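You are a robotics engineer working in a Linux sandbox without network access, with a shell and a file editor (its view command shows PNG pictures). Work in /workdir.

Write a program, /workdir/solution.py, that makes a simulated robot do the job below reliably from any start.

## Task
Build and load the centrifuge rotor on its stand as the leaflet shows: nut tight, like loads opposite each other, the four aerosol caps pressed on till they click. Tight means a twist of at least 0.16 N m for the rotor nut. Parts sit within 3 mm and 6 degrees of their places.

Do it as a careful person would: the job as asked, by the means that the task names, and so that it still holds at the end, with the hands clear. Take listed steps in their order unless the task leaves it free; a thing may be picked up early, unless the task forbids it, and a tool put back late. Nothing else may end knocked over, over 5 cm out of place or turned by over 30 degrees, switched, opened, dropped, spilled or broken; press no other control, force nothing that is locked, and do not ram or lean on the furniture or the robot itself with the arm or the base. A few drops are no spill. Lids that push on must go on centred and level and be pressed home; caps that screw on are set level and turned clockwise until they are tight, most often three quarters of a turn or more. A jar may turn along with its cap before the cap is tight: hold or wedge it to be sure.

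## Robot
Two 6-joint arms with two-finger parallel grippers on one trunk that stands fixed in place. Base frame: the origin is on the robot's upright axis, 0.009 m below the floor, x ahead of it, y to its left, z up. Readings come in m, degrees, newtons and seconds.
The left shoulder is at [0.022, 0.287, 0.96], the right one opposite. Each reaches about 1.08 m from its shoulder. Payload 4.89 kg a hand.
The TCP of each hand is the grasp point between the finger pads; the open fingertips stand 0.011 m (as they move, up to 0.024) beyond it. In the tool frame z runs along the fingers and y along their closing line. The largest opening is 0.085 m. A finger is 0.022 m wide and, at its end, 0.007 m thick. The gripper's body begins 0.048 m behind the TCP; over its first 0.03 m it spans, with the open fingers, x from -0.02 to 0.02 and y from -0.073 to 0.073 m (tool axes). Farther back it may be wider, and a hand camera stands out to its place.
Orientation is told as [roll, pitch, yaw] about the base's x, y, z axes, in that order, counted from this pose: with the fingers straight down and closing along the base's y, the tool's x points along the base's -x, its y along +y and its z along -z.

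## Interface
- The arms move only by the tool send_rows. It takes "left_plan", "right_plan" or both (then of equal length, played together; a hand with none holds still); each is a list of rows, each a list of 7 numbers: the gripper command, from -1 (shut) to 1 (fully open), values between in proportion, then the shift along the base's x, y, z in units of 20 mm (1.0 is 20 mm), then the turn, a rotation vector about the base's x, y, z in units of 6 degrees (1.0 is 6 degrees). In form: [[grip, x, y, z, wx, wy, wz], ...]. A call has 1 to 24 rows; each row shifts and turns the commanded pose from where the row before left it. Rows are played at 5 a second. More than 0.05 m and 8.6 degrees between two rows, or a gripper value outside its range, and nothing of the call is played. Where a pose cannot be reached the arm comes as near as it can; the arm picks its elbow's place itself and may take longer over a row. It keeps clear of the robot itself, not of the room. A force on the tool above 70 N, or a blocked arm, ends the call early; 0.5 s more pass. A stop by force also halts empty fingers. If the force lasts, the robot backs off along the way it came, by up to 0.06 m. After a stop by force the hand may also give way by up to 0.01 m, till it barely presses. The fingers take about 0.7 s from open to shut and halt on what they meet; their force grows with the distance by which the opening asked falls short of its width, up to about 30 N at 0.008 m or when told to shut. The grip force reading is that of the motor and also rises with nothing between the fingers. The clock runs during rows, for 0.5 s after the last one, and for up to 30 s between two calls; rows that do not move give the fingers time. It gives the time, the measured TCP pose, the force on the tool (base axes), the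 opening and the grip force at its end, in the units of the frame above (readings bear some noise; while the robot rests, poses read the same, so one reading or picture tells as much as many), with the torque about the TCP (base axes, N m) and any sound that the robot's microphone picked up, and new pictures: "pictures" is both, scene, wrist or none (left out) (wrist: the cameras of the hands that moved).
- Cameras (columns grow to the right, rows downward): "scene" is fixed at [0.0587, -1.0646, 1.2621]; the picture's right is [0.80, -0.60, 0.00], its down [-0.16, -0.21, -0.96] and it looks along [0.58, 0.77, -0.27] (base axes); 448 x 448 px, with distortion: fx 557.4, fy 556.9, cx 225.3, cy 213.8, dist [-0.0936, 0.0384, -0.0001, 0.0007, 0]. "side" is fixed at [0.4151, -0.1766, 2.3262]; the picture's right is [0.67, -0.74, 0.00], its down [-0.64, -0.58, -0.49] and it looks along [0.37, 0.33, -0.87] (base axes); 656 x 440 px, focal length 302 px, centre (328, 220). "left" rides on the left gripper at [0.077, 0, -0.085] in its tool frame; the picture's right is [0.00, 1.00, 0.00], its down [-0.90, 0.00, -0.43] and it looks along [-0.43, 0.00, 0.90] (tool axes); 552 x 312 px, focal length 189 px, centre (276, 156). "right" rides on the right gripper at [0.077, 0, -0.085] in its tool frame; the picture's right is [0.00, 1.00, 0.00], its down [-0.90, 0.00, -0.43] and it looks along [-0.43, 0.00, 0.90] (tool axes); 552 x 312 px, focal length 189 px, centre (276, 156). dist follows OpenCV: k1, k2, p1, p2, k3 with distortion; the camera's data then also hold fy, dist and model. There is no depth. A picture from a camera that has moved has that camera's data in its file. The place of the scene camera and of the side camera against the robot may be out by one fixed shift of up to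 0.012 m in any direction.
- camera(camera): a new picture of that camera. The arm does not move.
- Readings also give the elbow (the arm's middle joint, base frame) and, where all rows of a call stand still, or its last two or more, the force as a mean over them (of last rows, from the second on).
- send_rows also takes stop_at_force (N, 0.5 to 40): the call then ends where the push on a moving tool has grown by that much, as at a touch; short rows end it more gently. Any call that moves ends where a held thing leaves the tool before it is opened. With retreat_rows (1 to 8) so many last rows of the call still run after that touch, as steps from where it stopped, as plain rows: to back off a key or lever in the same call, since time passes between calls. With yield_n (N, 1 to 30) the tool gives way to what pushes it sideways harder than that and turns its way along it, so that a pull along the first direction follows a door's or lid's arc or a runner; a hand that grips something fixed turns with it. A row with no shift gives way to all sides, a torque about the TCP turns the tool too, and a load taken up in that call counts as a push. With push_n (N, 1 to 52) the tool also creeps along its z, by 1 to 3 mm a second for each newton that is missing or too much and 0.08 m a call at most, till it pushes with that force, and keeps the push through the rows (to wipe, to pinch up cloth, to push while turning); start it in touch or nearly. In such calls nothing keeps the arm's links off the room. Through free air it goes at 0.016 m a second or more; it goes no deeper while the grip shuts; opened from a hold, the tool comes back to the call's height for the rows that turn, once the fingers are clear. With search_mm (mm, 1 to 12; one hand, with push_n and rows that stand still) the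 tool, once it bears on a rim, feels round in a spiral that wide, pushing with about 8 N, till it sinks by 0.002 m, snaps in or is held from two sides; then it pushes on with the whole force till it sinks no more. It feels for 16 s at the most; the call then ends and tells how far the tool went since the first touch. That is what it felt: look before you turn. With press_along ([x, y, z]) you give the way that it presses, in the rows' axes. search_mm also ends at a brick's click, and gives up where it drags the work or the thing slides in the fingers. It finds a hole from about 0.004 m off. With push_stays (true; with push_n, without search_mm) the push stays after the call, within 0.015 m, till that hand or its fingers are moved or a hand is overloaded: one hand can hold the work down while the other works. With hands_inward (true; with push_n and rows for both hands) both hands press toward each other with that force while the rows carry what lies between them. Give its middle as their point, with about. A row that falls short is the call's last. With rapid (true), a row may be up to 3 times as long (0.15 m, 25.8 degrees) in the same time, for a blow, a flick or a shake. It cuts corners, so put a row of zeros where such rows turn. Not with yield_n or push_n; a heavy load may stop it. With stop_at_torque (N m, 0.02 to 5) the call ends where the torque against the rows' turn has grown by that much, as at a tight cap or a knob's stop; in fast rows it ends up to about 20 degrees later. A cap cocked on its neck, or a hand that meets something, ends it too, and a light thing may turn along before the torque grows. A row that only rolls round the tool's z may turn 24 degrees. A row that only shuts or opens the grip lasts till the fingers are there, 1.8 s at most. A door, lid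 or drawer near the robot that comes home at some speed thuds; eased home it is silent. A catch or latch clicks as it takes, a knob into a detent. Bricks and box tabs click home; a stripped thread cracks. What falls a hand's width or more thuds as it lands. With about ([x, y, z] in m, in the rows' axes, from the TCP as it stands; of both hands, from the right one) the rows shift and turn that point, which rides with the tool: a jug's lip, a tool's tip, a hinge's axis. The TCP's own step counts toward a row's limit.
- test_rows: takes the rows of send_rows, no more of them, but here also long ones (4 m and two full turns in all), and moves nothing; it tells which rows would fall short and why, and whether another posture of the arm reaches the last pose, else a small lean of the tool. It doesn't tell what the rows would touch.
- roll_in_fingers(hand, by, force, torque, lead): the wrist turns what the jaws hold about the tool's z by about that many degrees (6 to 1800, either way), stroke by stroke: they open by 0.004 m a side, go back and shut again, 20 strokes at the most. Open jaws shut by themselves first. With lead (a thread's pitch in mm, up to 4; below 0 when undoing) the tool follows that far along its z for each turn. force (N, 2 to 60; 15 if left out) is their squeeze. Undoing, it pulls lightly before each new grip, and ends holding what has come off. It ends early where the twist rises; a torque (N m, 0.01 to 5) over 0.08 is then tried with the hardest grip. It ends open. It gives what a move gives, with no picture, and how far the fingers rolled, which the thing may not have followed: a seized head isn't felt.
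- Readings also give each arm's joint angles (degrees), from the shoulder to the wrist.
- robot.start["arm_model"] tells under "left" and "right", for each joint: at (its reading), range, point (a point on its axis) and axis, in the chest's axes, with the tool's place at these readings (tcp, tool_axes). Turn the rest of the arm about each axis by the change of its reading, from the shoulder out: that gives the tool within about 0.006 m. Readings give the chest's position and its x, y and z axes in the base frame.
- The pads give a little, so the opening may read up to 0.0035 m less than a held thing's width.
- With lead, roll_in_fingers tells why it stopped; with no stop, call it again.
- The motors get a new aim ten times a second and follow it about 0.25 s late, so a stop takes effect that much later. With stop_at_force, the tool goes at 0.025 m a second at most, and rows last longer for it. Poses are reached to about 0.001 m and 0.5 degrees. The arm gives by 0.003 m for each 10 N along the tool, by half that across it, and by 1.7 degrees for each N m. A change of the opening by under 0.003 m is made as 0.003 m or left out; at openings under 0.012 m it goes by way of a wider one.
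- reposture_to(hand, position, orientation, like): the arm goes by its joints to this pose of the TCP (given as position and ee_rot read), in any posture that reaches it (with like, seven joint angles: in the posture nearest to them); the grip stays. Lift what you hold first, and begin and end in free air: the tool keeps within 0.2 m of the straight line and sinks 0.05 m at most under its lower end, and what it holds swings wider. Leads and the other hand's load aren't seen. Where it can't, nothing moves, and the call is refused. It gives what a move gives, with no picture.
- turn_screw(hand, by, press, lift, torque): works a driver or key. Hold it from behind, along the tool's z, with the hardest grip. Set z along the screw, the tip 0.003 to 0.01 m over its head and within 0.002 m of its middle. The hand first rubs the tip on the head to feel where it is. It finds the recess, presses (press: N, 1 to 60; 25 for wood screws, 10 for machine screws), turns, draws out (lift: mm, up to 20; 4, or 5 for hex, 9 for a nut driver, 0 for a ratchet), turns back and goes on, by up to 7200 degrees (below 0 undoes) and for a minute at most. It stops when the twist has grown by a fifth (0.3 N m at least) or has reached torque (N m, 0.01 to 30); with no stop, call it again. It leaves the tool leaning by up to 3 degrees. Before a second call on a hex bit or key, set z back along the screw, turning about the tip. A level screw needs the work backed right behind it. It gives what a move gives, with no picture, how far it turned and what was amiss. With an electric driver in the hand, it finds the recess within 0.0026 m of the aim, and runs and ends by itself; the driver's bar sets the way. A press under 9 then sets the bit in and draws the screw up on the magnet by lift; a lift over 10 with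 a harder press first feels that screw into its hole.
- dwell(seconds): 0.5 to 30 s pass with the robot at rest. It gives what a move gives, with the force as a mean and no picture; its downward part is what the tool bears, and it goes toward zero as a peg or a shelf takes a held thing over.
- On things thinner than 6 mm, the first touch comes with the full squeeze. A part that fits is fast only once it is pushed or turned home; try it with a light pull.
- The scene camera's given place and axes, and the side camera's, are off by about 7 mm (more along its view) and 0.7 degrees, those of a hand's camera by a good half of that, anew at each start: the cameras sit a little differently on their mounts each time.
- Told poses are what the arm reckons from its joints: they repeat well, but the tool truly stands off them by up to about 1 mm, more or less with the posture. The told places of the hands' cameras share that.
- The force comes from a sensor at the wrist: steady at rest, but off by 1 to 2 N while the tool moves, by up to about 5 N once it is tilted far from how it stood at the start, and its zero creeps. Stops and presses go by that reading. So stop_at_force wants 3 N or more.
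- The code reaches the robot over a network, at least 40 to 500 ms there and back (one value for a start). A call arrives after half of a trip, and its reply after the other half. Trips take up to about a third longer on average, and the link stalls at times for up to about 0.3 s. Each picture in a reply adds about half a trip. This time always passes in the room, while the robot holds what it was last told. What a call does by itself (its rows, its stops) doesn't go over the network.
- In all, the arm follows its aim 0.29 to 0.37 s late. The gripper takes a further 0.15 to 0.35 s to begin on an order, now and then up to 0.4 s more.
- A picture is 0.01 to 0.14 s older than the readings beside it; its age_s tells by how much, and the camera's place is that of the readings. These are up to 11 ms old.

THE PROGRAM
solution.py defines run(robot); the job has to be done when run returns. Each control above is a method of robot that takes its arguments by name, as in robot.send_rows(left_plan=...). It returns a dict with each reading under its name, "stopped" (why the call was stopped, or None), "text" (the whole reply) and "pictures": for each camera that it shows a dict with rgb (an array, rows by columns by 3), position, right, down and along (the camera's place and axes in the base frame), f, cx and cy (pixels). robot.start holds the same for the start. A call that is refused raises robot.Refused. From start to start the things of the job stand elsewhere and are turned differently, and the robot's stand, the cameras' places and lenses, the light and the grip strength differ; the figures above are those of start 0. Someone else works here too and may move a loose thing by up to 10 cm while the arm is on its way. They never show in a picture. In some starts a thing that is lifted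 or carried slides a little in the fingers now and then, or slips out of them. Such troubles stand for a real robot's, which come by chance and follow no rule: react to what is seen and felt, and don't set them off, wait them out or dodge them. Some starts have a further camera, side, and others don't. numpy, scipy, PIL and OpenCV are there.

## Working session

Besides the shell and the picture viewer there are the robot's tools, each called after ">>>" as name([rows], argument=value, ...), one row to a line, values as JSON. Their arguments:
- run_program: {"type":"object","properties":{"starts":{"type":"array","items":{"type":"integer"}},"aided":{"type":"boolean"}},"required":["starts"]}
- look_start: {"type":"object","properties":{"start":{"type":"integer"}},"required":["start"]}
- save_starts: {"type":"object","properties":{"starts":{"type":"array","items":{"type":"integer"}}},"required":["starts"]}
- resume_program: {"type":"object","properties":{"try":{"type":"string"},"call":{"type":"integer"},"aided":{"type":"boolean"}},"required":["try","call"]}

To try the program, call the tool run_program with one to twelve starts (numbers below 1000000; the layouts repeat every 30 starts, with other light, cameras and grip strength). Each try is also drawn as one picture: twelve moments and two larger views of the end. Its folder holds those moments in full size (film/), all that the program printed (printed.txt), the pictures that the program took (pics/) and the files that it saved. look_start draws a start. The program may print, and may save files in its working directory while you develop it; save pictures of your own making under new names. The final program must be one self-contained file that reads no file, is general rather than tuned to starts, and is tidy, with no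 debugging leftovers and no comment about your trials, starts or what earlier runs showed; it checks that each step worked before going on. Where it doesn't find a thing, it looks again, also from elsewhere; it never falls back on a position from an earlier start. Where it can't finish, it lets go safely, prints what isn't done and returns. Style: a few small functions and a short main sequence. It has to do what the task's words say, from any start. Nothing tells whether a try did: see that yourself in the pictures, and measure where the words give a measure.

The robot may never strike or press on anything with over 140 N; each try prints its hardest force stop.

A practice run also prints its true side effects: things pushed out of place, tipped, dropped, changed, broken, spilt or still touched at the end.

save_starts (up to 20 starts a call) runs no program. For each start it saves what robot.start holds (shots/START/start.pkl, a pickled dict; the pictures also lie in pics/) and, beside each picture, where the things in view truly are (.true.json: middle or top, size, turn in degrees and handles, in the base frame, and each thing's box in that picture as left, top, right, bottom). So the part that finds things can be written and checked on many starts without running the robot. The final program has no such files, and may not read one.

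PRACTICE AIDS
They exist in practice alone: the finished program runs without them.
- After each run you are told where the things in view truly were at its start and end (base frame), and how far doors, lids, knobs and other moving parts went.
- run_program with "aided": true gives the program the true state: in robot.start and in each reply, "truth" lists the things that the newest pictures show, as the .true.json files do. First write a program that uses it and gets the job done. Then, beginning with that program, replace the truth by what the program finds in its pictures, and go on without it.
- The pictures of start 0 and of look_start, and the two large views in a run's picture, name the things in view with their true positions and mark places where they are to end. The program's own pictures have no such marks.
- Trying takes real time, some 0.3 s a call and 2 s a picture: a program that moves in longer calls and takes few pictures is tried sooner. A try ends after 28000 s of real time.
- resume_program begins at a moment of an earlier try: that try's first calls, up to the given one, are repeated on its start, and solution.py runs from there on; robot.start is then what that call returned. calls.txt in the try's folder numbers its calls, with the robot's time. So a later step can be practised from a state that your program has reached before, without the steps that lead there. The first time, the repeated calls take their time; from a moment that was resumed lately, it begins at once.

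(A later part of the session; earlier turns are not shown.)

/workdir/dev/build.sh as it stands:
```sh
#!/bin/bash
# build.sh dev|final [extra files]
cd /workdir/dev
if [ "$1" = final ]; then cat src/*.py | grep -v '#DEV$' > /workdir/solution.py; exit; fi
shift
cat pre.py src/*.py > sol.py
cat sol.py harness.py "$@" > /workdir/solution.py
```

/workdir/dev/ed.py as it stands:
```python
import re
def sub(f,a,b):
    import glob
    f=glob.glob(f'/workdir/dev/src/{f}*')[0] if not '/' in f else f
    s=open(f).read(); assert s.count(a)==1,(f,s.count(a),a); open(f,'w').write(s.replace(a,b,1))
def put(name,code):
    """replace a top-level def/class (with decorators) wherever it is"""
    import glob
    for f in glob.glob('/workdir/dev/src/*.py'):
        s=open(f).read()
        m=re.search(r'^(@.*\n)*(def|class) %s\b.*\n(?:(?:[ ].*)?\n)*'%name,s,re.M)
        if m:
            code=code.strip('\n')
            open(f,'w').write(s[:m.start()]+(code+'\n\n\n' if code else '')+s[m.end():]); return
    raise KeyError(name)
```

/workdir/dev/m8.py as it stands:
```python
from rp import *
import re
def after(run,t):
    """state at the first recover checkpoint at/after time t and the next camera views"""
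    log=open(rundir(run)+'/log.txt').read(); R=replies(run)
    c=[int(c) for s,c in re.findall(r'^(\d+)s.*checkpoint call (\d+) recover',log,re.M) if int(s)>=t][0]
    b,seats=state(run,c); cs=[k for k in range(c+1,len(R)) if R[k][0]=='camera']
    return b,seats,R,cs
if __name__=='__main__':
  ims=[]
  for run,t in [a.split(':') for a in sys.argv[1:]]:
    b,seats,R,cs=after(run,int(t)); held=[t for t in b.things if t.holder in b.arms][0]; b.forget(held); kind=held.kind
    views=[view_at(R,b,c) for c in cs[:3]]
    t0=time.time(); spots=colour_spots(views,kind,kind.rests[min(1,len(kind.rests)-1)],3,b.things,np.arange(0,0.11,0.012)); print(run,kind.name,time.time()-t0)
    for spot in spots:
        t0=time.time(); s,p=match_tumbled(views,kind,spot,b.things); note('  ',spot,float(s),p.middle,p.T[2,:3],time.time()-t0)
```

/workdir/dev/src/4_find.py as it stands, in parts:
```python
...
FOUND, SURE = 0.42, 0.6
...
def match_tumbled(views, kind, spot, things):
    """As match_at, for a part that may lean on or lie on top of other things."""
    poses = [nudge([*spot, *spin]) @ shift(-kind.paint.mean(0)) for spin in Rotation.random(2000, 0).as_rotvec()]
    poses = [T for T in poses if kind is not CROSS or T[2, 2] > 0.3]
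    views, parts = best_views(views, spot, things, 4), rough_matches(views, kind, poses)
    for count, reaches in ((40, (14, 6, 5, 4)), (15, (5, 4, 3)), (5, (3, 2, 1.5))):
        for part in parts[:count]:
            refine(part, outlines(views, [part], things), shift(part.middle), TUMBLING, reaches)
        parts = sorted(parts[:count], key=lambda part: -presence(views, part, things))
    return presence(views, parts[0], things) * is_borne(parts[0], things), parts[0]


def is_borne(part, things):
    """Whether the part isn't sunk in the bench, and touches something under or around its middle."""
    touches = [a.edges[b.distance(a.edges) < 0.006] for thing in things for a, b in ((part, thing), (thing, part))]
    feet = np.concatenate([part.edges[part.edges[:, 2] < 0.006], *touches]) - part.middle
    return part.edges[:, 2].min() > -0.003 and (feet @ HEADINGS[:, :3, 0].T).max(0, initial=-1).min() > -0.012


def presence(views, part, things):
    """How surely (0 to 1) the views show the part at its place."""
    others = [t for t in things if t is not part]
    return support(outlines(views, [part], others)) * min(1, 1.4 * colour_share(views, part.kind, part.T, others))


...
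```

```bash
cd /workdir/dev; cat src/9_job.py; cat m9.py; cat src/2_parts.py
```

```text
# ---------------------------------------------------------------- the job

NUT_SEAT, TRIES = 0.096, 10


def list_seats(bench):
    """Every part at its place in the rotor, in the leaflet's order; within a step, the farthest first."""
    def seat(kind, holder, local):
        return Part(kind, holder.T @ local, holder)

    stand = bench.stand
    shoulder = min((arm.shoulder for arm in bench.arms), key=lambda s: norm(s - stand.middle))
    cross = seat(CROSS, stand, shift(0.05 * Z))
    buckets = [seat(BUCKET, cross, turn(Z, a) @ shift([0.072, 0, 0.0159]) @ inv(PIVOT)) for a in (0, 180, 90, 270)]
    pairs = sorted((buckets[:2], buckets[2:]), key=lambda pair: abs(pair[0].T[:3, 0] @ (stand.middle - shoulder)))
    yellow, red = ([seat(kind, bucket, shift(0.0046 * Z)) for bucket in pair] for kind, pair in zip(ADAPTERS, pairs))
    steps = ([cross], [seat(NUT, stand, shift((NUT_SEAT + 0.0075) * Z))], buckets, yellow, red,
             [seat(YELLOW_TUBE, adapter, shift([0, y, 0.0313])) for adapter in yellow for y in (-0.0115, 0.0115)]
             + [seat(RED_TUBE, adapter, shift(0.0134 * Z)) for adapter in red],
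             [seat(CAP, bucket, shift(0.0674 * Z)) for bucket in buckets])
    return [s for step in steps for s in sorted(step, key=lambda s: -norm(s.middle - shoulder))]


def fetch_early(bench, seats):
    """Brings those parts forward that the growing rotor would hide from the hands."""
    for part in bench.loose():
        last = max(i for i, seat in enumerate(seats) if seat.kind is part.kind)
        if not can_pick(bench, part, [bench.stand, *seats[:last]], STRAIGHT) and can_pick(bench, part, [bench.stand]):
            make_room(bench, [part])
            put_aside(bench, part, seats)


def install(bench, seat):
    if seat not in bench.things:
        place(bench, seat)
    if seat.kind is NUT:
        tighten(bench, seat)
    if seat.kind is CAP and not seat.fast:
        press_on_top(bench, seat)


def free_hands(bench):
    """Takes the hands up out of the work and puts down what they still hold."""
    for arm in bench.arms:
        held = bench.load_of(arm)[2]
        if held and not arm.gripped:
            bench.forget(held)
        if arm.wanted == 0 and held not in bench.things:
            arm.let_go()
        if arm.T[2, 3] < 0.22:
            bench.upset.append(arm.T[:3, 3])
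            arm.follow([lifted(arm, arm.T, min(arm.T[2, 3] + rise, 0.23)) for rise in (0.01, 0.04, HOVER)])
        if not arm.reaches(arm.T).all():
            arm.follow(arm.links(np.clip(arm.joints(arm.T[None]), LOWEST + 2, HIGHEST - 2))[0], stop_at_force=TOUCH)
        if held in bench.things:
            check_hold(held, [arm.look()])
            put_aside(bench, held)


def recover(bench):
    """Frees the hands, looks again where things went wrong and finds what is missing."""
    free_hands(bench)
    while bench.stand and bench.upset:
        spot = bench.upset[0] * [1, 1, 0]
        views = [look_at(bench, spot + 0.03 * Z, 0.28, *way) for way in ((85, 0), (65, 50), (65, -50))]
        check_bench(bench, views)
        take_stock(bench, views, anyhow=True)
        snap("again", views, bench.things, [k.name for k in bench.missing()])  #DEV
        bench.upset = [p for p in bench.upset if bench.missing() and norm(p[:2] - spot[:2]) > 0.1]
    if bench.stand:
        seek(bench)


def persist(step, bench, *details):
    """Does a step; after a mishap, sorts things out and tries it again."""
    for attempt in range(TRIES):
        try:
            if attempt:
                recover(bench)
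            return step(bench, *details)
        except Trouble as trouble:
            note("!! TROUBLE", trouble)  #DEV
            if attempt == TRIES - 1:
                raise


def leave(bench):
    """Takes the hands away; what they can't put on a free spot, they let go where it touches down."""
    with suppress(Trouble):
        free_hands(bench)
    for arm in bench.arms:
        with suppress(Trouble):
            if arm.gripped:
                arm.follow([raised(arm.T, -arm.T[2, 3])], stop_at_force=TOUCH)
                bench.things = bench.load_of(arm)[1]
                back_off(bench, arm)
            park(bench, arm)


def run(robot):
    bench, seats = Bench(robot), []
    try:
        persist(survey, bench)
        seats = list_seats(bench)
        persist(fetch_early, bench, seats)
        for seat in seats:
            persist(install, bench, seat)
        persist(level_buckets, bench)
        print("Done.")
    except Trouble as trouble:
        left = [s.kind.name for s in seats if s not in bench.things or s.kind in (NUT, CAP) and not s.fast]
        print(f"Gave up: {trouble}. Not done:", ", ".join([*left, "levelling"]) if seats else "everything")
    leave(bench)
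from m8 import *
for run,t in [a.split(':') for a in sys.argv[1:]]:
    b,seats,R,cs=after(run,int(t)); held=[t for t in b.things if t.holder in b.arms]
    if held: b.forget(held[0])
    views=[view_at(R,b,c) for c in cs[:3]]
    t0=time.time(); check_bench(b,views); take_stock(b,views,True); print(run,round(time.time()-t0),[k.name for k in b.missing()])
# ---------------------------------------------------------------- the parts

class Kind:
    """A sort of part. Its frame has z up through its middle, with the origin at its foot.

    folds: order of its symmetry about z (0: round); paint: half widths and height range (mm) of the
    piece that has its colour; widths: across x and y at its top and, if they differ, lower down;
    depth: how far below its top the fingers reach; entry: how far above its seat it first meets the
    rotor; short: how far above its seat the fingers have to let it go.
    """

    def __init__(self, name, shape, colour, paint, folds, widths=(), depth=0, entry=0, short=0, foot=0):
        self.name, self.shape, self.colour, self.folds = name, shape, colour, folds
        self.widths, self.depth, self.entry, self.short = np.array(widths) * MM, depth * MM, entry * MM, short * MM
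        self.height = 2 * shape.centre[2]
        x, y, low, high = np.array(paint) * MM
        self.paint = grid([-x, 0, x], [-y, 0, y], [low, (low + high) / 2, high])
        self.span = 0.007 + 0.6 * y
        self.upright = shift(foot * MM * Z)

    def resting(self, R):
        """The pose in which it lies on the bench when turned by R, its middle over the origin."""
        middle = apply(R, self.shape.centre)
        return shift([-middle[0], -middle[1], -apply(R, self.shape.points)[:, 2].min()]) @ R

    @cached_property
    def rests(self):
        """The ways it can lie, the usual one first."""
        if self in (STAND, CROSS):
            return [self.upright]
        if self in TUBES:
            return [self.upright, self.resting(turn(Y, 89))]
        a, b = (87, 79) if self is BUCKET else (90, 90)
        flat, edge, over = (self.resting(R) for R in (turn(Y, a), turn(X, b), turn(Y, 180)))
        return [self.upright, flat, over] if self is NUT else [self.upright, flat, edge, over]


def cross_shape():
    outlines = ([(34.7, 0), (67.5, 0), (67.5, 18.4), (64.7, 22), (34.7, 22)],
                [(67.5, 0), (76.6, 0), (76.6, 11), (67.5, 11)],
                [(76.6, 0), (87.8, 0), (87.8, 22), (79.4, 22), (76.6, 18.4)])
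    prongs = [Prism(outline, -3.7, 3.7, at=turn(Z, angle) @ shift(side * MM * Y) @ turn(X, 90))
              for angle, side, outline in product((0, 90, 180, 270), (-31, 31), outlines)]
    return Shape(disc(33.7, 22, 46), disc(8.2, 46), box(69.4, 69.4, 0, 22), *prongs)


def adapter_kind(colour, bore, places):
    shape = Shape(box(28.7, 44.7, 2.7, 83), box(22, 38, 0, 2.7), *(disc(bore, 83, y=y) for y in places))
    return Kind(colour + " adapter", shape, colour, (11, 19, 8, 80), 2, (28.7, 44.7), depth=18, entry=69, short=7.5)


def tube_kind(colour, body, head, neck, length, entry):
    shape = Shape(disc(head, neck, length), disc(body, body / 3, neck), disc(body / 2, 0, body / 3))
    paint = (head / 4, head / 4, neck + 4, length - 3)
    return Kind(colour + " tube", shape, colour, paint, 0, (head, head, body, body), depth=20, entry=entry, foot=4)


PIVOT = shift(52.3 * MM * Z)
SPINDLE = box(14, 14, 50, 63.2), disc(7.8, 63.2, 109.5)
DRIVE = Kind("drive", Shape(*SPINDLE), "grey", (0, 0, 0, 0), 4)
STAND = Kind("stand", Shape(disc(214.7, 0, 11), disc(200, 11, 13.4), disc(34, 13.4, 50), *SPINDLE),
             "grey", (62, 62, 11, 13), 4)
CROSS = Kind("cross", cross_shape(), "black", (27, 27, 8, 20), 4, (35, 35), depth=20, entry=60)
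NUT = Kind("nut", Shape(disc(20, 0, 4), disc(32.5, 4, 20), disc(21.7, 20), disc(8, 20)), "blue", (9, 9, 6, 18), 0,
           (33, 33), depth=16, entry=6)
BUCKET = Kind("bucket", Shape(box(35.3, 51.2, 0, 74), box(30.5, 46.8, 74), box(41.6, 58, 62.5, 66.4),
                              disc(8, -34.8, 34.8, at=PIVOT @ turn(X, 90))),
              "metal", (13, 20, 20, 72), 2, (41.6, 58, 35.3, 51.2), depth=16, entry=58, short=2.5)
YELLOW_ADAPTER, RED_ADAPTER = ADAPTERS = adapter_kind("yellow", 13.9, (-11.5, 11.5)), adapter_kind("red", 17, (0,))
YELLOW_TUBE, RED_TUBE = TUBES = (tube_kind("yellow", 13.3, 15.9, 65.5, 84, 52),
                                 tube_kind("red", 16.4, 19.3, 89.4, 109, 70))
CAP = Kind("cap", Shape(box(42.1, 58, 0, 69)), "clear", (14, 22, 8, 61), 2, (42, 58), depth=28, entry=60)
RACK = Kind("rack", Shape(box(250, 34, 0, 40)), "grey", (0, 0, 0, 0), 2)
PATCH = Kind("patch kept free", Shape(disc(120, 0, 40)), "grey", (0, 0, 0, 0), 0)
STOCK = {STAND: 1, CROSS: 1, YELLOW_ADAPTER: 2, RED_ADAPTER: 2, RED_TUBE: 2, YELLOW_TUBE: 4, NUT: 1, BUCKET: 4, CAP: 4}


class Part:
    """A thing and where it is; it moves along with its holder, a hand or another part."""

    def __init__(self, kind, T, holder=None):
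        self.kind, self.shape, self.holder = kind, kind.shape, holder
        self.T = self.picked_at = T
        self.fast, self.mouth_seen = False, 0

    @property
    def T(self):
        return self.holder.T @ self.local if self.holder else self.local

    @T.setter
    def T(self, T):
        self.local = inv(self.holder.T) @ T if self.holder else T

    @property
    def middle(self):
        return apply(self.T, self.shape.centre)

    @property
    def edges(self):
        return apply(self.T, self.shape.points)

    def distance(self, points):
        return self.shape.distance(apply(inv(self.T), points))

    def pass_to(self, holder):
        T, self.holder = self.T, holder
        self.T = T


def fingertip(opening):
    """How far beyond the TCP the fingers end."""
    return -0.031 + 0.055 * np.sqrt(1 - ((opening / 2 - 0.0052) / 0.057) ** 2)


@lru_cache(None)
def gripper_shape(opening_mm):
    """What of the gripper may block its camera's view, in the tool frame."""
    tip, half = fingertip(opening_mm * MM) / MM, opening_mm / 2
    finger = [(half, tip - 45), (half + 20, tip - 45), (half + 16, tip - 14), (half + 9, tip + 1), (half, tip + 1)]
    links = [(10, -100), (60, -100), (half + 32, tip - 46), (half + 4, tip - 44), (10, -62)]
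    return Shape(box(42, 80, -140, -47), *(Prism(outline, -width, width, at=turn(Z, side) @ turn(X, 90))
                                           for outline, width in ((finger, 12), (links, 20)) for side in (90, -90)))
```

```bash
cd /workdir/dev; python3 - <<'E'
from ed import *
sub('4_','''    return presence(views, parts[0], things) * is_borne(parts[0], things), parts[0]''','''    return min(presence(views, parts[0], things), 1 if is_borne(parts[0], things) else FOUND), parts[0]''')
E
./build.sh dev; timeout 550 python3 m9.py 021_80:80 023_95:120 027_125:465 2>&1 | cut -c1-170 | tail -40
```

```text
tumbled cross [ 900. -215.   50.] 0.38 [ 906.9 -217.1   41.5]
found cross 0.689 1 [ 910.9 -223.7   31.8] [-91.9 -29.5 995.3]
rivals cross 0.689 0.406
021_80 36 []
tumbled cross [875. -80.  50.] 0.752 [884.6 -85.3  32. ]
found cross 0.752 1 [884.6 -85.3  32. ] [-77.1 -56.9 995.4]
rivals cross 0.752 0.446
023_95 27 []
[1] doubt cap 0 0 [629.8 256.6  21.1] [638.9 232.6  21.1]
tumbled bucket [570. 240.  32.] 0.42 [578.6 249.7  38.5]
tumbled bucket [590. 255.  80.] 0.42 [579.6 265.6  76.5]
tumbled bucket [1040.  190.   56.] 0.584 [1052.1  184.    48.1]
tumbled bucket [1015.  195.   80.] 0.42 [1005.1  187.    83.6]
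tumbled bucket [595. 260.  68.] 0.42 [573.8 255.1  62.8]
tumbled bucket [1010.  470.  128.] 0.42 [1014.4  472.2  144.5]
tumbled cap [830.   60.   57.1] 0.413 [835.6  59.7  54.4]
tumbled cap [770.   90.   93.1] 0.301 [778.   84.7  98.8]
tumbled cap [810.  80.  69.] 0.346 [820.2  81.7  67.8]
tumbled cap [820.   80.   81.1] 0.338 [821.8  76.5  81.5]
tumbled cap [855.   20.   21.1] 0 [855.  20.  21.]
tumbled cap [810.  120.  105.1] 0.253 [802.  123.5 117.5]
027_125 134 ['bucket', 'cap']
```

>>> run_program(starts=[133,134,135,136,137,138,139,140,141,142,143,144])

```text
start 133: the program ran to its end; ended at 946 s after 446 calls; force stops 0; side effects: none; picture: runs/028_start133/film.png
truly, at the start (base frame, m): rotor stand middle [0.856, -0.032, 0.79], turned 171.0 degrees; rotor cross middle [0.88, -0.265, 0.758], turned -176.0 degrees; rotor bucket middle [0.886, 0.138, 0.772], turned -91.0 degrees; yellow tube adapter middle [0.782, 0.165, 0.777], turned -110.0 degrees; short yellow sample tube middle [0.667, -0.211, 0.781], turned -91.0 degrees; short yellow sample tube middle [0.666, -0.249, 0.781], turned -91.0 degrees; rotor bucket middle [0.812, 0.262, 0.772], turned 153.0 degrees; red tube adapter middle [0.973, 0.145, 0.777], turned 64.0 degrees; long red sample tube middle [0.665, -0.287, 0.794], turned -91.0 degrees; rotor bucket middle [0.621, 0.183, 0.772], turned 158.0 degrees; yellow tube adapter middle [0.898, 0.351, 0.777], turned -75.0 degrees; short yellow sample tube middle [0.664, -0.325, 0.781], turned -91.0 degrees; short yellow sample tube middle [0.663, -0.363, 0.781], turned -91.0 degrees; rotor bucket middle [0.796, 0.372, 0.772], turned -138.0 degrees; red tube adapter middle [0.683, 0.372, 0.777], turned -133.0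 degrees; long red sample tube middle [0.662, -0.401, 0.794], turned -91.0 degrees
truly, at the end (base frame, m): rotor stand middle [0.856, -0.032, 0.79], turned 171.0 degrees; rotor cross middle [0.856, -0.033, 0.808], turned 171.0 degrees; rotor bucket middle [0.866, 0.038, 0.786], turned -99.0 degrees; yellow tube adapter middle [0.866, 0.039, 0.795], turned -99.0 degrees; short yellow sample tube middle [0.877, 0.038, 0.827], turned -59.0 degrees; short yellow sample tube middle [0.854, 0.041, 0.827], turned -54.0 degrees; rotor bucket middle [0.785, -0.022, 0.786], turned 171.0 degrees; red tube adapter middle [0.784, -0.022, 0.795], turned -9.0 degrees; long red sample tube middle [0.928, -0.043, 0.821], turned -70.0 degrees; rotor bucket middle [0.927, -0.043, 0.786], turned 171.0 degrees; yellow tube adapter middle [0.844, -0.103, 0.795], turned -99.0 degrees; short yellow sample tube middle [0.855, -0.104, 0.827], turned -26.0 degrees; short yellow sample tube middle [0.832, -0.1, 0.827], turned -10.0 degrees; rotor bucket middle [0.844, -0.104, 0.786], turned -99.0 degrees; red tube adapter middle [0.927, -0.043, 0.795], turned 171.0 degrees; long red sample tube middle [0.783, -0.022, 0.821], turned -66.0 degrees
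Done.

start 134: the program ran to its end; ended at 1092 s after 495 calls; force stops 0; side effects: none; picture: runs/028_start134/film.png
truly, at the start (base frame, m): rotor stand middle [0.906, -0.041, 0.804], turned -87.0 degrees; rotor cross middle [0.94, -0.284, 0.772], turned -1.0 degrees; rotor bucket middle [0.928, 0.153, 0.786], turned -3.0 degrees; yellow tube adapter middle [0.841, 0.166, 0.791], turned -86.0 degrees; short yellow sample tube middle [0.74, -0.222, 0.795], turned -90.0 degrees; short yellow sample tube middle [0.74, -0.26, 0.795], turned -90.0 degrees; rotor bucket middle [0.672, 0.268, 0.786], turned -45.0 degrees; red tube adapter middle [0.764, 0.195, 0.791], turned -54.0 degrees; long red sample tube middle [0.74, -0.298, 0.808], turned -90.0 degrees; rotor bucket middle [0.919, 0.295, 0.786], turned -89.0 degrees; yellow tube adapter middle [1.003, 0.146, 0.791], turned -171.0 degrees; short yellow sample tube middle [0.741, -0.336, 0.795], turned -90.0 degrees; short yellow sample tube middle [0.741, -0.374, 0.795], turned -90.0 degrees; rotor bucket middle [1.063, 0.284, 0.786], turned -110.0 degrees; red tube adapter middle [0.674, 0.37, 0.791], turned -134.0 degrees; long red sample tube middle [0.741, -0.412, 0.808], turned -90.0 degrees
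truly, at the end (base frame, m): rotor stand middle [0.907, -0.041, 0.804], turned -87.0 degrees; rotor cross middle [0.907, -0.041, 0.822], turned 3.0 degrees; rotor bucket middle [0.834, -0.043, 0.8], turned 3.0 degrees; yellow tube adapter middle [0.904, 0.031, 0.809], turned -88.0 degrees; short yellow sample tube middle [0.915, 0.033, 0.841], turned -55.0 degrees; short yellow sample tube middle [0.892, 0.032, 0.841], turned -87.0 degrees; rotor bucket middle [0.979, -0.038, 0.8], turned 3.0 degrees; red tube adapter middle [0.834, -0.043, 0.809], turned 3.0 degrees; long red sample tube middle [0.978, -0.039, 0.835], turned -72.0 degrees; rotor bucket middle [0.904, 0.031, 0.8], turned -87.0 degrees; yellow tube adapter middle [0.909, -0.113, 0.809], turned -88.0 degrees; short yellow sample tube middle [0.92, -0.114, 0.841], turned -13.0 degrees; short yellow sample tube middle [0.897, -0.114, 0.841], turned -10.0 degrees; rotor bucket middle [0.909, -0.112, 0.8], turned -88.0 degrees; red tube adapter middle [0.978, -0.038, 0.809], turned -177.0 degrees; long red sample tube middle [0.834, -0.043, 0.835], turned -57.0 degrees
Done.

start 135: the program ran to its end; ended at 1140 s after 475 calls; force stops 0; side effects: none; picture: runs/028_start135/film.png
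truly, at the start (base frame, m): rotor stand middle [0.857, 0.106, 0.789], turned 28.0 degrees; rotor cross middle [0.911, -0.17, 0.757], turned 95.0 degrees; rotor bucket middle [0.678, 0.412, 0.771], turned -108.0 degrees; yellow tube adapter middle [0.613, 0.24, 0.776], turned -178.0 degrees; short yellow sample tube middle [0.728, -0.087, 0.78], turned -83.0 degrees; short yellow sample tube middle [0.733, -0.125, 0.78], turned -83.0 degrees; rotor bucket middle [0.968, 0.354, 0.771], turned 175.0 degrees; red tube adapter middle [0.889, 0.476, 0.776], turned -74.0 degrees; long red sample tube middle [0.737, -0.163, 0.793], turned -83.0 degrees; rotor bucket middle [0.708, 0.317, 0.771], turned 101.0 degrees; yellow tube adapter middle [1.067, 0.424, 0.776], turned 72.0 degrees; short yellow sample tube middle [0.742, -0.2, 0.78], turned -83.0 degrees; short yellow sample tube middle [0.746, -0.238, 0.78], turned -83.0 degrees; rotor bucket middle [0.783, 0.507, 0.771], turned -44.0 degrees; red tube adapter middle [0.783, 0.359, 0.776], turned -45.0 degrees; long red sample tube middle [0.751, -0.276, 0.793], turned -83.0 degrees
truly, at the end (base frame, m): rotor stand middle [0.857, 0.106, 0.789], turned 28.0 degrees; rotor cross middle [0.857, 0.106, 0.807], turned 117.0 degrees; rotor bucket middle [0.921, 0.139, 0.785], turned -153.0 degrees; yellow tube adapter middle [0.92, 0.14, 0.794], turned -153.0 degrees; short yellow sample tube middle [0.924, 0.129, 0.826], turned -42.0 degrees; short yellow sample tube middle [0.914, 0.15, 0.826], turned -122.0 degrees; rotor bucket middle [0.824, 0.171, 0.785], turned 117.0 degrees; red tube adapter middle [0.89, 0.042, 0.795], turned -63.0 degrees; long red sample tube middle [0.891, 0.04, 0.821], turned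 -68.0 degrees; rotor bucket middle [0.889, 0.042, 0.785], turned 117.0 degrees; yellow tube adapter middle [0.792, 0.073, 0.795], turned 27.0 degrees; short yellow sample tube middle [0.799, 0.063, 0.826], turned 1.0 degrees; short yellow sample tube middle [0.789, 0.085, 0.826], turned -145.0 degrees; rotor bucket middle [0.792, 0.073, 0.785], turned -153.0 degrees; red tube adapter middle [0.824, 0.17, 0.795], turned -63.0 degrees; long red sample tube middle [0.824, 0.168, 0.821], turned -44.0 degrees
Done.

start 136: the program ran to its end; ended at 1109 s after 523 calls; force stops 0; side effects: none; picture: runs/028_start136/film.png
truly, at the start (base frame, m): rotor stand middle [0.805, -0.003, 0.803], turned 167.0 degrees; rotor cross middle [0.885, -0.25, 0.771], turned 172.0 degrees; rotor bucket middle [0.645, 0.191, 0.785], turned -40.0 degrees; yellow tube adapter middle [0.634, 0.105, 0.79], turned 7.0 degrees; short yellow sample tube middle [0.703, -0.184, 0.794], turned -90.0 degrees; short yellow sample tube middle [0.702, -0.222, 0.794], turned -90.0 degrees; rotor bucket middle [0.874, 0.27, 0.785], turned 24.0 degrees; red tube adapter middle [0.64, 0.036, 0.79], turned 12.0 degrees; long red sample tube middle [0.702, -0.26, 0.807], turned -90.0 degrees; rotor bucket middle [1.077, 0.281, 0.785], turned 64.0 degrees; yellow tube adapter middle [0.722, 0.403, 0.79], turned 25.0 degrees; short yellow sample tube middle [0.702, -0.298, 0.794], turned -90.0 degrees; short yellow sample tube middle [0.701, -0.336, 0.794], turned -90.0 degrees; rotor bucket middle [0.969, 0.395, 0.785], turned 48.0 degrees; red tube adapter middle [0.979, 0.278, 0.79], turned -44.0 degrees; long red sample tube middle [0.701, -0.374, 0.807], turned -90.0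 degrees
truly, at the end (base frame, m): rotor stand middle [0.805, -0.003, 0.803], turned 167.0 degrees; rotor cross middle [0.804, -0.003, 0.821], turned 166.0 degrees; rotor bucket middle [0.823, 0.066, 0.799], turned -104.0 degrees; yellow tube adapter middle [0.823, 0.066, 0.808], turned 76.0 degrees; short yellow sample tube middle [0.834, 0.064, 0.84], turned -46.0 degrees; short yellow sample tube middle [0.812, 0.071, 0.84], turned -29.0 degrees; rotor bucket middle [0.873, -0.021, 0.799], turned -14.0 degrees; red tube adapter middle [0.873, -0.021, 0.808], turned -14.0 degrees; long red sample tube middle [0.736, 0.016, 0.834], turned -72.0 degrees; rotor bucket middle [0.734, 0.017, 0.799], turned 165.0 degrees; yellow tube adapter middle [0.785, -0.073, 0.808], turned 76.0 degrees; short yellow sample tube middle [0.774, -0.069, 0.84], turned -107.0 degrees; short yellow sample tube middle [0.797, -0.075, 0.84], turned -13.0 degrees; rotor bucket middle [0.786, -0.073, 0.799], turned 76.0 degrees; red tube adapter middle [0.735, 0.016, 0.808], turned -14.0 degrees; long red sample tube middle [0.874, -0.021, 0.834], turned -77.0 degrees
Done.

start 137: the program ran to its end; ended at 756 s after 315 calls; force stops 0; side effects: sr tube2 on the floor; picture: runs/028_start137/film.png
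truly, at the start (base frame, m): rotor stand middle [0.831, 0.021, 0.797], turned -83.0 degrees; rotor cross middle [0.911, -0.27, 0.765], turned -81.0 degrees; rotor bucket middle [0.954, 0.189, 0.779], turned -73.0 degrees; yellow tube adapter middle [1.004, 0.027, 0.783], turned -79.0 degrees; short yellow sample tube middle [0.72, -0.188, 0.788], turned -83.0 degrees; short yellow sample tube middle [0.724, -0.226, 0.788], turned -83.0 degrees; rotor bucket middle [0.885, 0.251, 0.779], turned -88.0 degrees; red tube adapter middle [0.698, 0.16, 0.783], turned -113.0 degrees; long red sample tube middle [0.729, -0.264, 0.8], turned -83.0 degrees; rotor bucket middle [0.771, 0.286, 0.779], turned 77.0 degrees; yellow tube adapter middle [0.715, 0.395, 0.783], turned 106.0 degrees; short yellow sample tube middle [0.733, -0.302, 0.788], turned -83.0 degrees; short yellow sample tube middle [0.738, -0.339, 0.788], turned -83.0 degrees; rotor bucket middle [0.988, 0.326, 0.779], turned 75.0 degrees; red tube adapter middle [0.676, 0.318, 0.783], turned -44.0 degrees; long red sample tube middle [0.742, -0.377, 0.8], turned -83.0 degrees
truly, at the end (base frame, m): rotor stand middle [0.831, 0.021, 0.797], turned -83.0 degrees; rotor cross middle [0.831, 0.021, 0.814], turned -85.0 degrees; rotor bucket middle [0.824, 0.093, 0.792], turned -85.0 degrees; yellow tube adapter middle [0.824, 0.093, 0.802], turned -85.0 degrees; short yellow sample tube middle [0.72, -0.188, 0.788], turned -83.0 degrees; short yellow sample tube middle [0.724, -0.226, 0.788], turned -83.0 degrees; rotor bucket middle [0.838, -0.051, 0.792], turned -85.0 degrees; red tube adapter middle [0.76, 0.015, 0.802], turned -175.0 degrees; long red sample tube middle [0.866, -0.521, 0.011],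 turned -142.0 degrees; rotor bucket middle [0.903, 0.028, 0.792], turned 5.0 degrees; yellow tube adapter middle [0.838, -0.051, 0.802], turned 95.0 degrees; short yellow sample tube middle [0.735, -0.303, 0.788], turned -89.0 degrees; short yellow sample tube middle [0.738, -0.339, 0.788], turned -83.0 degrees; rotor bucket middle [0.76, 0.015, 0.792], turned 5.0 degrees; red tube adapter middle [0.904, 0.028, 0.802], turned 5.0 degrees; long red sample tube middle [0.742, -0.377, 0.8], turned -83.0 degrees
Gave up: something is in the way on the bench. Not done: red tube, yellow tube, yellow tube, yellow tube, yellow tube, red tube, cap, cap, cap, cap, levelling

start 138: the program ran to its end; ended at 1105 s after 465 calls; force stops 0; side effects: none; picture: runs/028_start138/film.png
truly, at the start (base frame, m): rotor stand middle [0.832, 0.133, 0.786], turned -159.0 degrees; rotor cross middle [0.872, -0.121, 0.754], turned -89.0 degrees; rotor bucket middle [0.84, 0.373, 0.768], turned -158.0 degrees; yellow tube adapter middle [0.628, 0.231, 0.772], turned -19.0 degrees; short yellow sample tube middle [0.682, -0.053, 0.777], turned -87.0 degrees; short yellow sample tube middle [0.684, -0.091, 0.777], turned -87.0 degrees; rotor bucket middle [0.979, 0.494, 0.768], turned -175.0 degrees; red tube adapter middle [0.92, 0.326, 0.772], turned -73.0 degrees; long red sample tube middle [0.686, -0.129, 0.79], turned -87.0 degrees; rotor bucket middle [0.829, 0.472, 0.768], turned -104.0 degrees; yellow tube adapter middle [0.955, 0.409, 0.772], turned 114.0 degrees; short yellow sample tube middle [0.688, -0.167, 0.777], turned -87.0 degrees; short yellow sample tube middle [0.69, -0.205, 0.777], turned -87.0 degrees; rotor bucket middle [0.854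, 0.556, 0.768], turned 178.0 degrees; red tube adapter middle [0.601, 0.515, 0.772], turned -73.0 degrees; long red sample tube middle [0.692, -0.242, 0.79], turned -87.0 degrees
truly, at the end (base frame, m): rotor stand middle [0.832, 0.133, 0.786], turned -159.0 degrees; rotor cross middle [0.833, 0.134, 0.804], turned -70.0 degrees; rotor bucket middle [0.899, 0.159, 0.782], turned -160.0 degrees; yellow tube adapter middle [0.858, 0.066, 0.791], turned -69.0 degrees; short yellow sample tube middle [0.868, 0.069, 0.823], turned -37.0 degrees; short yellow sample tube middle [0.848, 0.06, 0.823], turned -38.0 degrees; rotor bucket middle [0.765, 0.107, 0.782], turned -159.0 degrees; red tube adapter middle [0.766, 0.108, 0.791], turned -159.0 degrees; long red sample tube middle [0.899, 0.159, 0.817], turned -36.0 degrees; rotor bucket middle [0.857, 0.066, 0.782], turned -69.0 degrees; yellow tube adapter middle [0.808, 0.201, 0.791], turned 111.0 degrees; short yellow sample tube middle [0.818, 0.204, 0.823], turned -37.0 degrees; short yellow sample tube middle [0.797, 0.195, 0.823], turned -24.0 degrees; rotor bucket middle [0.808, 0.202, 0.782], turned 111.0 degrees; red tube adapter middle [0.899, 0.159, 0.791], turned -160.0 degrees; long red sample tube middle [0.766, 0.108, 0.817], turned -56.0 degrees
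Done.

start 139: the program ran to its end; ended at 1031 s after 530 calls; force stops 0; side effects: none; picture: runs/028_start139/film.png
truly, at the start (base frame, m): rotor stand middle [0.893, 0.125, 0.792], turned -1.0 degrees; rotor cross middle [0.882, -0.103, 0.76], turned 95.0 degrees; rotor bucket middle [0.911, 0.298, 0.774], turned -83.0 degrees; yellow tube adapter middle [0.709, 0.544, 0.778], turned 174.0 degrees; short yellow sample tube middle [0.724, -0.039, 0.783], turned -87.0 degrees; short yellow sample tube middle [0.726, -0.077, 0.783], turned -87.0 degrees; rotor bucket middle [0.906, 0.398, 0.774], turned -80.0 degrees; red tube adapter middle [0.681, 0.253, 0.778], turned -133.0 degrees; long red sample tube middle [0.727, -0.115, 0.795], turned -87.0 degrees; rotor bucket middle [0.971, 0.517, 0.774], turned 133.0 degrees; yellow tube adapter middle [1.123, 0.376, 0.778], turned 44.0 degrees; short yellow sample tube middle [0.729, -0.153, 0.783], turned -87.0 degrees; short yellow sample tube middle [0.731, -0.19, 0.783], turned -87.0 degrees; rotor bucket middle [0.734, 0.392, 0.774], turned -9.0 degrees; red tube adapter middle [0.782, 0.554, 0.778], turned -106.0 degrees; long red sample tube middle [0.732, -0.228, 0.795], turned -87.0 degrees
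truly, at the end (base frame, m): rotor stand middle [0.893, 0.125, 0.792], turned -1.0 degrees; rotor cross middle [0.893, 0.125, 0.81], turned 90.0 degrees; rotor bucket middle [0.892, 0.196, 0.788], turned -90.0 degrees; yellow tube adapter middle [0.892, 0.197, 0.797], turned 90.0 degrees; short yellow sample tube middle [0.902, 0.054, 0.829], turned -43.0 degrees; short yellow sample tube middle [0.881, 0.199, 0.828], turned -115.0 degrees; rotor bucket middle [0.892, 0.053, 0.788], turned -90.0 degrees; red tube adapter middle [0.82, 0.126, 0.797], turned 180.0 degrees; long red sample tube middle [0.966, 0.123, 0.823], turned -61.0 degrees; rotor bucket middle [0.82, 0.126, 0.788], turned 0.0 degrees; yellow tube adapter middle [0.891, 0.053, 0.797], turned 90.0 degrees; short yellow sample tube middle [0.879, 0.053, 0.829], turned -26.0 degrees; short yellow sample tube middle [0.903, 0.198, 0.829], turned -27.0 degrees; rotor bucket middle [0.964, 0.123, 0.788], turned 0.0 degrees; red tube adapter middle [0.965, 0.123, 0.797], turned 180.0 degrees; long red sample tube middle [0.821, 0.126, 0.823], turned -63.0 degrees
Done.

start 140: the program ran to its end; ended at 1074 s after 475 calls; force stops 0; side effects: none; picture: runs/028_start140/film.png
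truly, at the start (base frame, m): rotor stand middle [0.887, -0.088, 0.792], turned -4.0 degrees; rotor cross middle [0.897, -0.345, 0.76], turned -5.0 degrees; rotor bucket middle [0.827, 0.197, 0.774], turned -1.0 degrees; yellow tube adapter middle [0.973, 0.086, 0.778], turned 171.0 degrees; short yellow sample tube middle [0.734, -0.218, 0.783], turned -86.0 degrees; short yellow sample tube middle [0.737, -0.256, 0.783], turned -86.0 degrees; rotor bucket middle [0.799, 0.278, 0.774], turned -76.0 degrees; red tube adapter middle [0.688, 0.086, 0.778], turned 49.0 degrees; long red sample tube middle [0.74, -0.294, 0.795], turned -86.0 degrees; rotor bucket middle [0.779, 0.073, 0.774], turned 111.0 degrees; yellow tube adapter middle [1.049, 0.408, 0.778], turned -65.0 degrees; short yellow sample tube middle [0.743, -0.332, 0.783], turned -86.0 degrees; short yellow sample tube middle [0.745, -0.37, 0.783], turned -86.0 degrees; rotor bucket middle [0.899, 0.302, 0.774], turned 145.0 degrees; red tube adapter middle [0.88, 0.116, 0.778], turned -173.0 degrees; long red sample tube middle [0.748, -0.408, 0.795], turned -86.0 degrees
truly, at the end (base frame, m): rotor stand middle [0.886, -0.088, 0.792], turned -4.0 degrees; rotor cross middle [0.886, -0.088, 0.809], turned -4.0 degrees; rotor bucket middle [0.883, -0.159, 0.787], turned 86.0 degrees; yellow tube adapter middle [0.882, -0.159, 0.797], turned 86.0 degrees; short yellow sample tube middle [0.893, -0.161, 0.828], turned -77.0 degrees; short yellow sample tube middle [0.881, -0.015, 0.828], turned -149.0 degrees; rotor bucket middle [0.892, -0.016, 0.787], turned -94.0 degrees; red tube adapter middle [0.958, -0.093, 0.797], turned -3.0 degrees; long red sample tube middle [0.959, -0.093, 0.823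], turned -76.0 degrees; rotor bucket middle [0.957, -0.093, 0.787], turned -3.0 degrees; yellow tube adapter middle [0.892, -0.016, 0.797], turned -94.0 degrees; short yellow sample tube middle [0.903, -0.016, 0.828], turned 0.0 degrees; short yellow sample tube middle [0.87, -0.159, 0.828], turned -16.0 degrees; rotor bucket middle [0.814, -0.083, 0.787], turned 177.0 degrees; red tube adapter middle [0.815, -0.083, 0.797], turned 177.0 degrees; long red sample tube middle [0.815, -0.083, 0.823], turned -72.0 degrees
Done.

start 141: the program ran to its end; ended at 1089 s after 507 calls; force stops 0; side effects: none; picture: runs/028_start141/film.png
truly, at the start (base frame, m): rotor stand middle [0.901, 0.096, 0.789], turned -88.0 degrees; rotor cross middle [0.945, -0.168, 0.757], turned -158.0 degrees; rotor bucket middle [0.719, 0.126, 0.771], turned -151.0 degrees; yellow tube adapter middle [0.68, 0.371, 0.775], turned 62.0 degrees; short yellow sample tube middle [0.756, -0.077, 0.78], turned -87.0 degrees; short yellow sample tube middle [0.757, -0.115, 0.78], turned -87.0 degrees; rotor bucket middle [0.954, 0.277, 0.771], turned -26.0 degrees; red tube adapter middle [0.667, 0.217, 0.775], turned -127.0 degrees; long red sample tube middle [0.759, -0.153, 0.792], turned -87.0 degrees; rotor bucket middle [0.927, 0.385, 0.771], turned -95.0 degrees; yellow tube adapter middle [1.046, 0.31, 0.775], turned -12.0 degrees; short yellow sample tube middle [0.761, -0.191, 0.78], turned -87.0 degrees; short yellow sample tube middle [0.763, -0.229, 0.78], turned -87.0 degrees; rotor bucket middle [0.981, 0.485, 0.771], turned -43.0 degrees; red tube adapter middle [0.832, 0.521, 0.775], turned -14.0 degrees; long red sample tube middle [0.765,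 -0.267, 0.792], turned -87.0 degrees
truly, at the end (base frame, m): rotor stand middle [0.9, 0.097, 0.789], turned -88.0 degrees; rotor cross middle [0.9, 0.097, 0.806], turned -178.0 degrees; rotor bucket middle [0.897, 0.168, 0.784], turned -88.0 degrees; yellow tube adapter middle [0.901, 0.025, 0.794], turned 92.0 degrees; short yellow sample tube middle [0.911, 0.026, 0.825], turned -40.0 degrees; short yellow sample tube middle [0.889, 0.025, 0.825], turned -52.0 degrees; rotor bucket middle [0.971, 0.099, 0.784], turned 2.0 degrees; red tube adapter middle [0.828, 0.095, 0.794], turned -178.0 degrees; long red sample tube middle [0.971, 0.099, 0.82], turned -53.0 degrees; rotor bucket middle [0.901, 0.025, 0.784], turned -88.0 degrees; yellow tube adapter middle [0.896, 0.168, 0.794], turned -88.0 degrees; short yellow sample tube middle [0.907, 0.169, 0.825], turned -54.0 degrees; short yellow sample tube middle [0.884, 0.167, 0.825], turned -28.0 degrees; rotor bucket middle [0.829, 0.095, 0.784], turned -178.0 degrees; red tube adapter middle [0.971, 0.1, 0.794], turned 2.0 degrees; long red sample tube middle [0.827, 0.094, 0.82], turned -53.0 degrees
Done.

start 142: the program ran to its end; ended at 988 s after 453 calls; force stops 0; side effects: none; picture: runs/028_start142/film.png
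truly, at the start (base frame, m): rotor stand middle [0.856, 0.113, 0.805], turned -81.0 degrees; rotor cross middle [0.908, -0.149, 0.773], turned 180.0 degrees; rotor bucket middle [0.918, 0.28, 0.787], turned -86.0 degrees; yellow tube adapter middle [0.684, 0.208, 0.791], turned -173.0 degrees; short yellow sample tube middle [0.732, -0.108, 0.796], turned -84.0 degrees; short yellow sample tube middle [0.737, -0.146, 0.796], turned -84.0 degrees; rotor bucket middle [0.911, 0.357, 0.787], turned 9.0 degrees; red tube adapter middle [0.673, 0.483, 0.791], turned -175.0 degrees; long red sample tube middle [0.741, -0.184, 0.808], turned -84.0 degrees; rotor bucket middle [0.738, 0.408, 0.787], turned -132.0 degrees; yellow tube adapter middle [0.635, 0.315, 0.791], turned 115.0 degrees; short yellow sample tube middle [0.745, -0.221, 0.796], turned -84.0 degrees; short yellow sample tube middle [0.749, -0.259, 0.796], turned -84.0 degrees; rotor bucket middle [0.951, 0.502, 0.787], turned -125.0 degrees; red tube adapter middle [0.828, 0.386, 0.791], turned -92.0 degrees; long red sample tube middle [0.754, -0.297, 0.808], turned -84.0 degrees
truly, at the end (base frame, m): rotor stand middle [0.856, 0.113, 0.805], turned -81.0 degrees; rotor cross middle [0.856, 0.113, 0.822], turned -171.0 degrees; rotor bucket middle [0.867, 0.042, 0.8], turned -81.0 degrees; yellow tube adapter middle [0.844, 0.184, 0.81], turned 99.0 degrees; short yellow sample tube middle [0.878, 0.042, 0.841], turned -48.0 degrees; short yellow sample tube middle [0.855, 0.038, 0.841], turned -42.0 degrees; rotor bucket middle [0.784, 0.102, 0.8], turned 10.0 degrees; red tube adapter middle [0.926, 0.125, 0.81], turned -171.0 degrees; long red sample tube middle [0.926, 0.126, 0.836],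 turned -48.0 degrees; rotor bucket middle [0.926, 0.125, 0.8], turned -171.0 degrees; yellow tube adapter middle [0.867, 0.041, 0.81], turned 99.0 degrees; short yellow sample tube middle [0.855, 0.187, 0.841], turned -45.0 degrees; short yellow sample tube middle [0.832, 0.184, 0.841], turned -13.0 degrees; rotor bucket middle [0.845, 0.184, 0.8], turned -81.0 degrees; red tube adapter middle [0.785, 0.102, 0.81], turned -170.0 degrees; long red sample tube middle [0.786, 0.102, 0.836], turned -56.0 degrees
Done.

start 143: the program ran to its end; ended at 990 s after 458 calls; force stops 0; side effects: none; picture: runs/028_start143/film.png
truly, at the start (base frame, m): rotor stand middle [0.86, -0.137, 0.785], turned -96.0 degrees; rotor cross middle [0.873, -0.384, 0.753], turned 102.0 degrees; rotor bucket middle [0.923, 0.014, 0.767], turned -115.0 degrees; yellow tube adapter middle [1.024, 0.028, 0.772], turned 51.0 degrees; short yellow sample tube middle [0.705, -0.316, 0.776], turned -96.0 degrees; short yellow sample tube middle [0.701, -0.354, 0.776], turned -96.0 degrees; rotor bucket middle [0.921, 0.096, 0.767], turned -103.0 degrees; red tube adapter middle [0.71, -0.106, 0.772], turned 10.0 degrees; long red sample tube middle [0.697, -0.392, 0.789], turned -96.0 degrees; rotor bucket middle [0.836, 0.135, 0.767], turned -98.0 degrees; yellow tube adapter middle [0.828, 0.054, 0.772], turned 17.0 degrees; short yellow sample tube middle [0.693, -0.43, 0.776], turned -96.0 degrees; short yellow sample tube middle [0.689, -0.467, 0.776], turned -96.0 degrees; rotor bucket middle [0.986, 0.244, 0.767], turned -68.0 degrees; red tube adapter middle [0.77, 0.266, 0.772], turned -174.0 degrees; long red sample tube middle [0.685, -0.505, 0.789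], turned -96.0 degrees
truly, at the end (base frame, m): rotor stand middle [0.86, -0.137, 0.785], turned -96.0 degrees; rotor cross middle [0.86, -0.137, 0.803], turned 84.0 degrees; rotor bucket middle [0.851, -0.208, 0.781], turned -96.0 degrees; yellow tube adapter middle [0.851, -0.208, 0.79], turned 84.0 degrees; short yellow sample tube middle [0.856, -0.062, 0.822], turned -167.0 degrees; short yellow sample tube middle [0.862, -0.211, 0.822], turned -84.0 degrees; rotor bucket middle [0.868, -0.066, 0.781], turned -96.0 degrees; red tube adapter middle [0.931, -0.144, 0.79], turned -6.0 degrees; long red sample tube middle [0.932, -0.144, 0.816], turned -73.0 degrees; rotor bucket middle [0.931, -0.144, 0.781], turned 174.0 degrees; yellow tube adapter middle [0.868, -0.066, 0.79], turned 84.0 degrees; short yellow sample tube middle [0.88, -0.066, 0.822], turned 2.0 degrees; short yellow sample tube middle [0.839, -0.208, 0.822], turned -11.0 degrees; rotor bucket middle [0.788, -0.13, 0.781], turned 174.0 degrees; red tube adapter middle [0.789, -0.13, 0.79], turned 173.0 degrees; long red sample tube middle [0.79, -0.13, 0.816], turned -74.0 degrees
Done.

start 144: the program ran to its end; ended at 999 s after 467 calls; force stops 0; side effects: none; picture: runs/028_start144/film.png
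truly, at the start (base frame, m): rotor stand middle [0.872, -0.143, 0.803], turned -100.0 degrees; rotor cross middle [0.882, -0.478, 0.771], turned 166.0 degrees; rotor bucket middle [0.684, -0.074, 0.785], turned 13.0 degrees; yellow tube adapter middle [0.683, 0.063, 0.79], turned -170.0 degrees; short yellow sample tube middle [0.705, -0.316, 0.794], turned -97.0 degrees; short yellow sample tube middle [0.701, -0.354, 0.794], turned -97.0 degrees; rotor bucket middle [1.04, 0.228, 0.785], turned -3.0 degrees; red tube adapter middle [0.877, 0.119, 0.79], turned 88.0 degrees; long red sample tube middle [0.696, -0.392, 0.807], turned -97.0 degrees; rotor bucket middle [0.97, 0.147, 0.785], turned -103.0 degrees; yellow tube adapter middle [0.895, 0.01, 0.79], turned 49.0 degrees; short yellow sample tube middle [0.691, -0.43, 0.794], turned -97.0 degrees; short yellow sample tube middle [0.687, -0.467, 0.794], turned -97.0 degrees; rotor bucket middle [0.974, 0.002, 0.785], turned 77.0 degrees; red tube adapter middle [0.972, 0.213, 0.79], turned 53.0 degrees; long red sample tube middle [0.682, -0.505, 0.807], turned -97.0 degrees
truly, at the end (base frame, m): rotor stand middle [0.872, -0.143, 0.803], turned -100.0 degrees; rotor cross middle [0.872, -0.143, 0.821], turned 170.0 degrees; rotor bucket middle [0.943, -0.156, 0.799], turned -9.0 degrees; yellow tube adapter middle [0.883, -0.073, 0.808], turned 80.0 degrees; short yellow sample tube middle [0.872, -0.069, 0.84], turned -168.0 degrees; short yellow sample tube middle [0.848, -0.213, 0.84], turned 178.0 degrees; rotor bucket middle [0.8, -0.131, 0.799], turned -10.0 degrees; red tube adapter middle [0.942, -0.156, 0.808], turned 171.0 degrees; long red sample tube middle [0.802, -0.132, 0.834],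 turned -90.0 degrees; rotor bucket middle [0.86, -0.213, 0.799], turned -100.0 degrees; yellow tube adapter middle [0.86, -0.214, 0.808], turned 80.0 degrees; short yellow sample tube middle [0.87, -0.218, 0.84], turned -2.0 degrees; short yellow sample tube middle [0.894, -0.074, 0.84], turned -2.0 degrees; rotor bucket middle [0.883, -0.073, 0.799], turned 80.0 degrees; red tube adapter middle [0.801, -0.131, 0.808], turned -10.0 degrees; long red sample tube middle [0.942, -0.156, 0.834], turned -34.0 degrees
Done.
```

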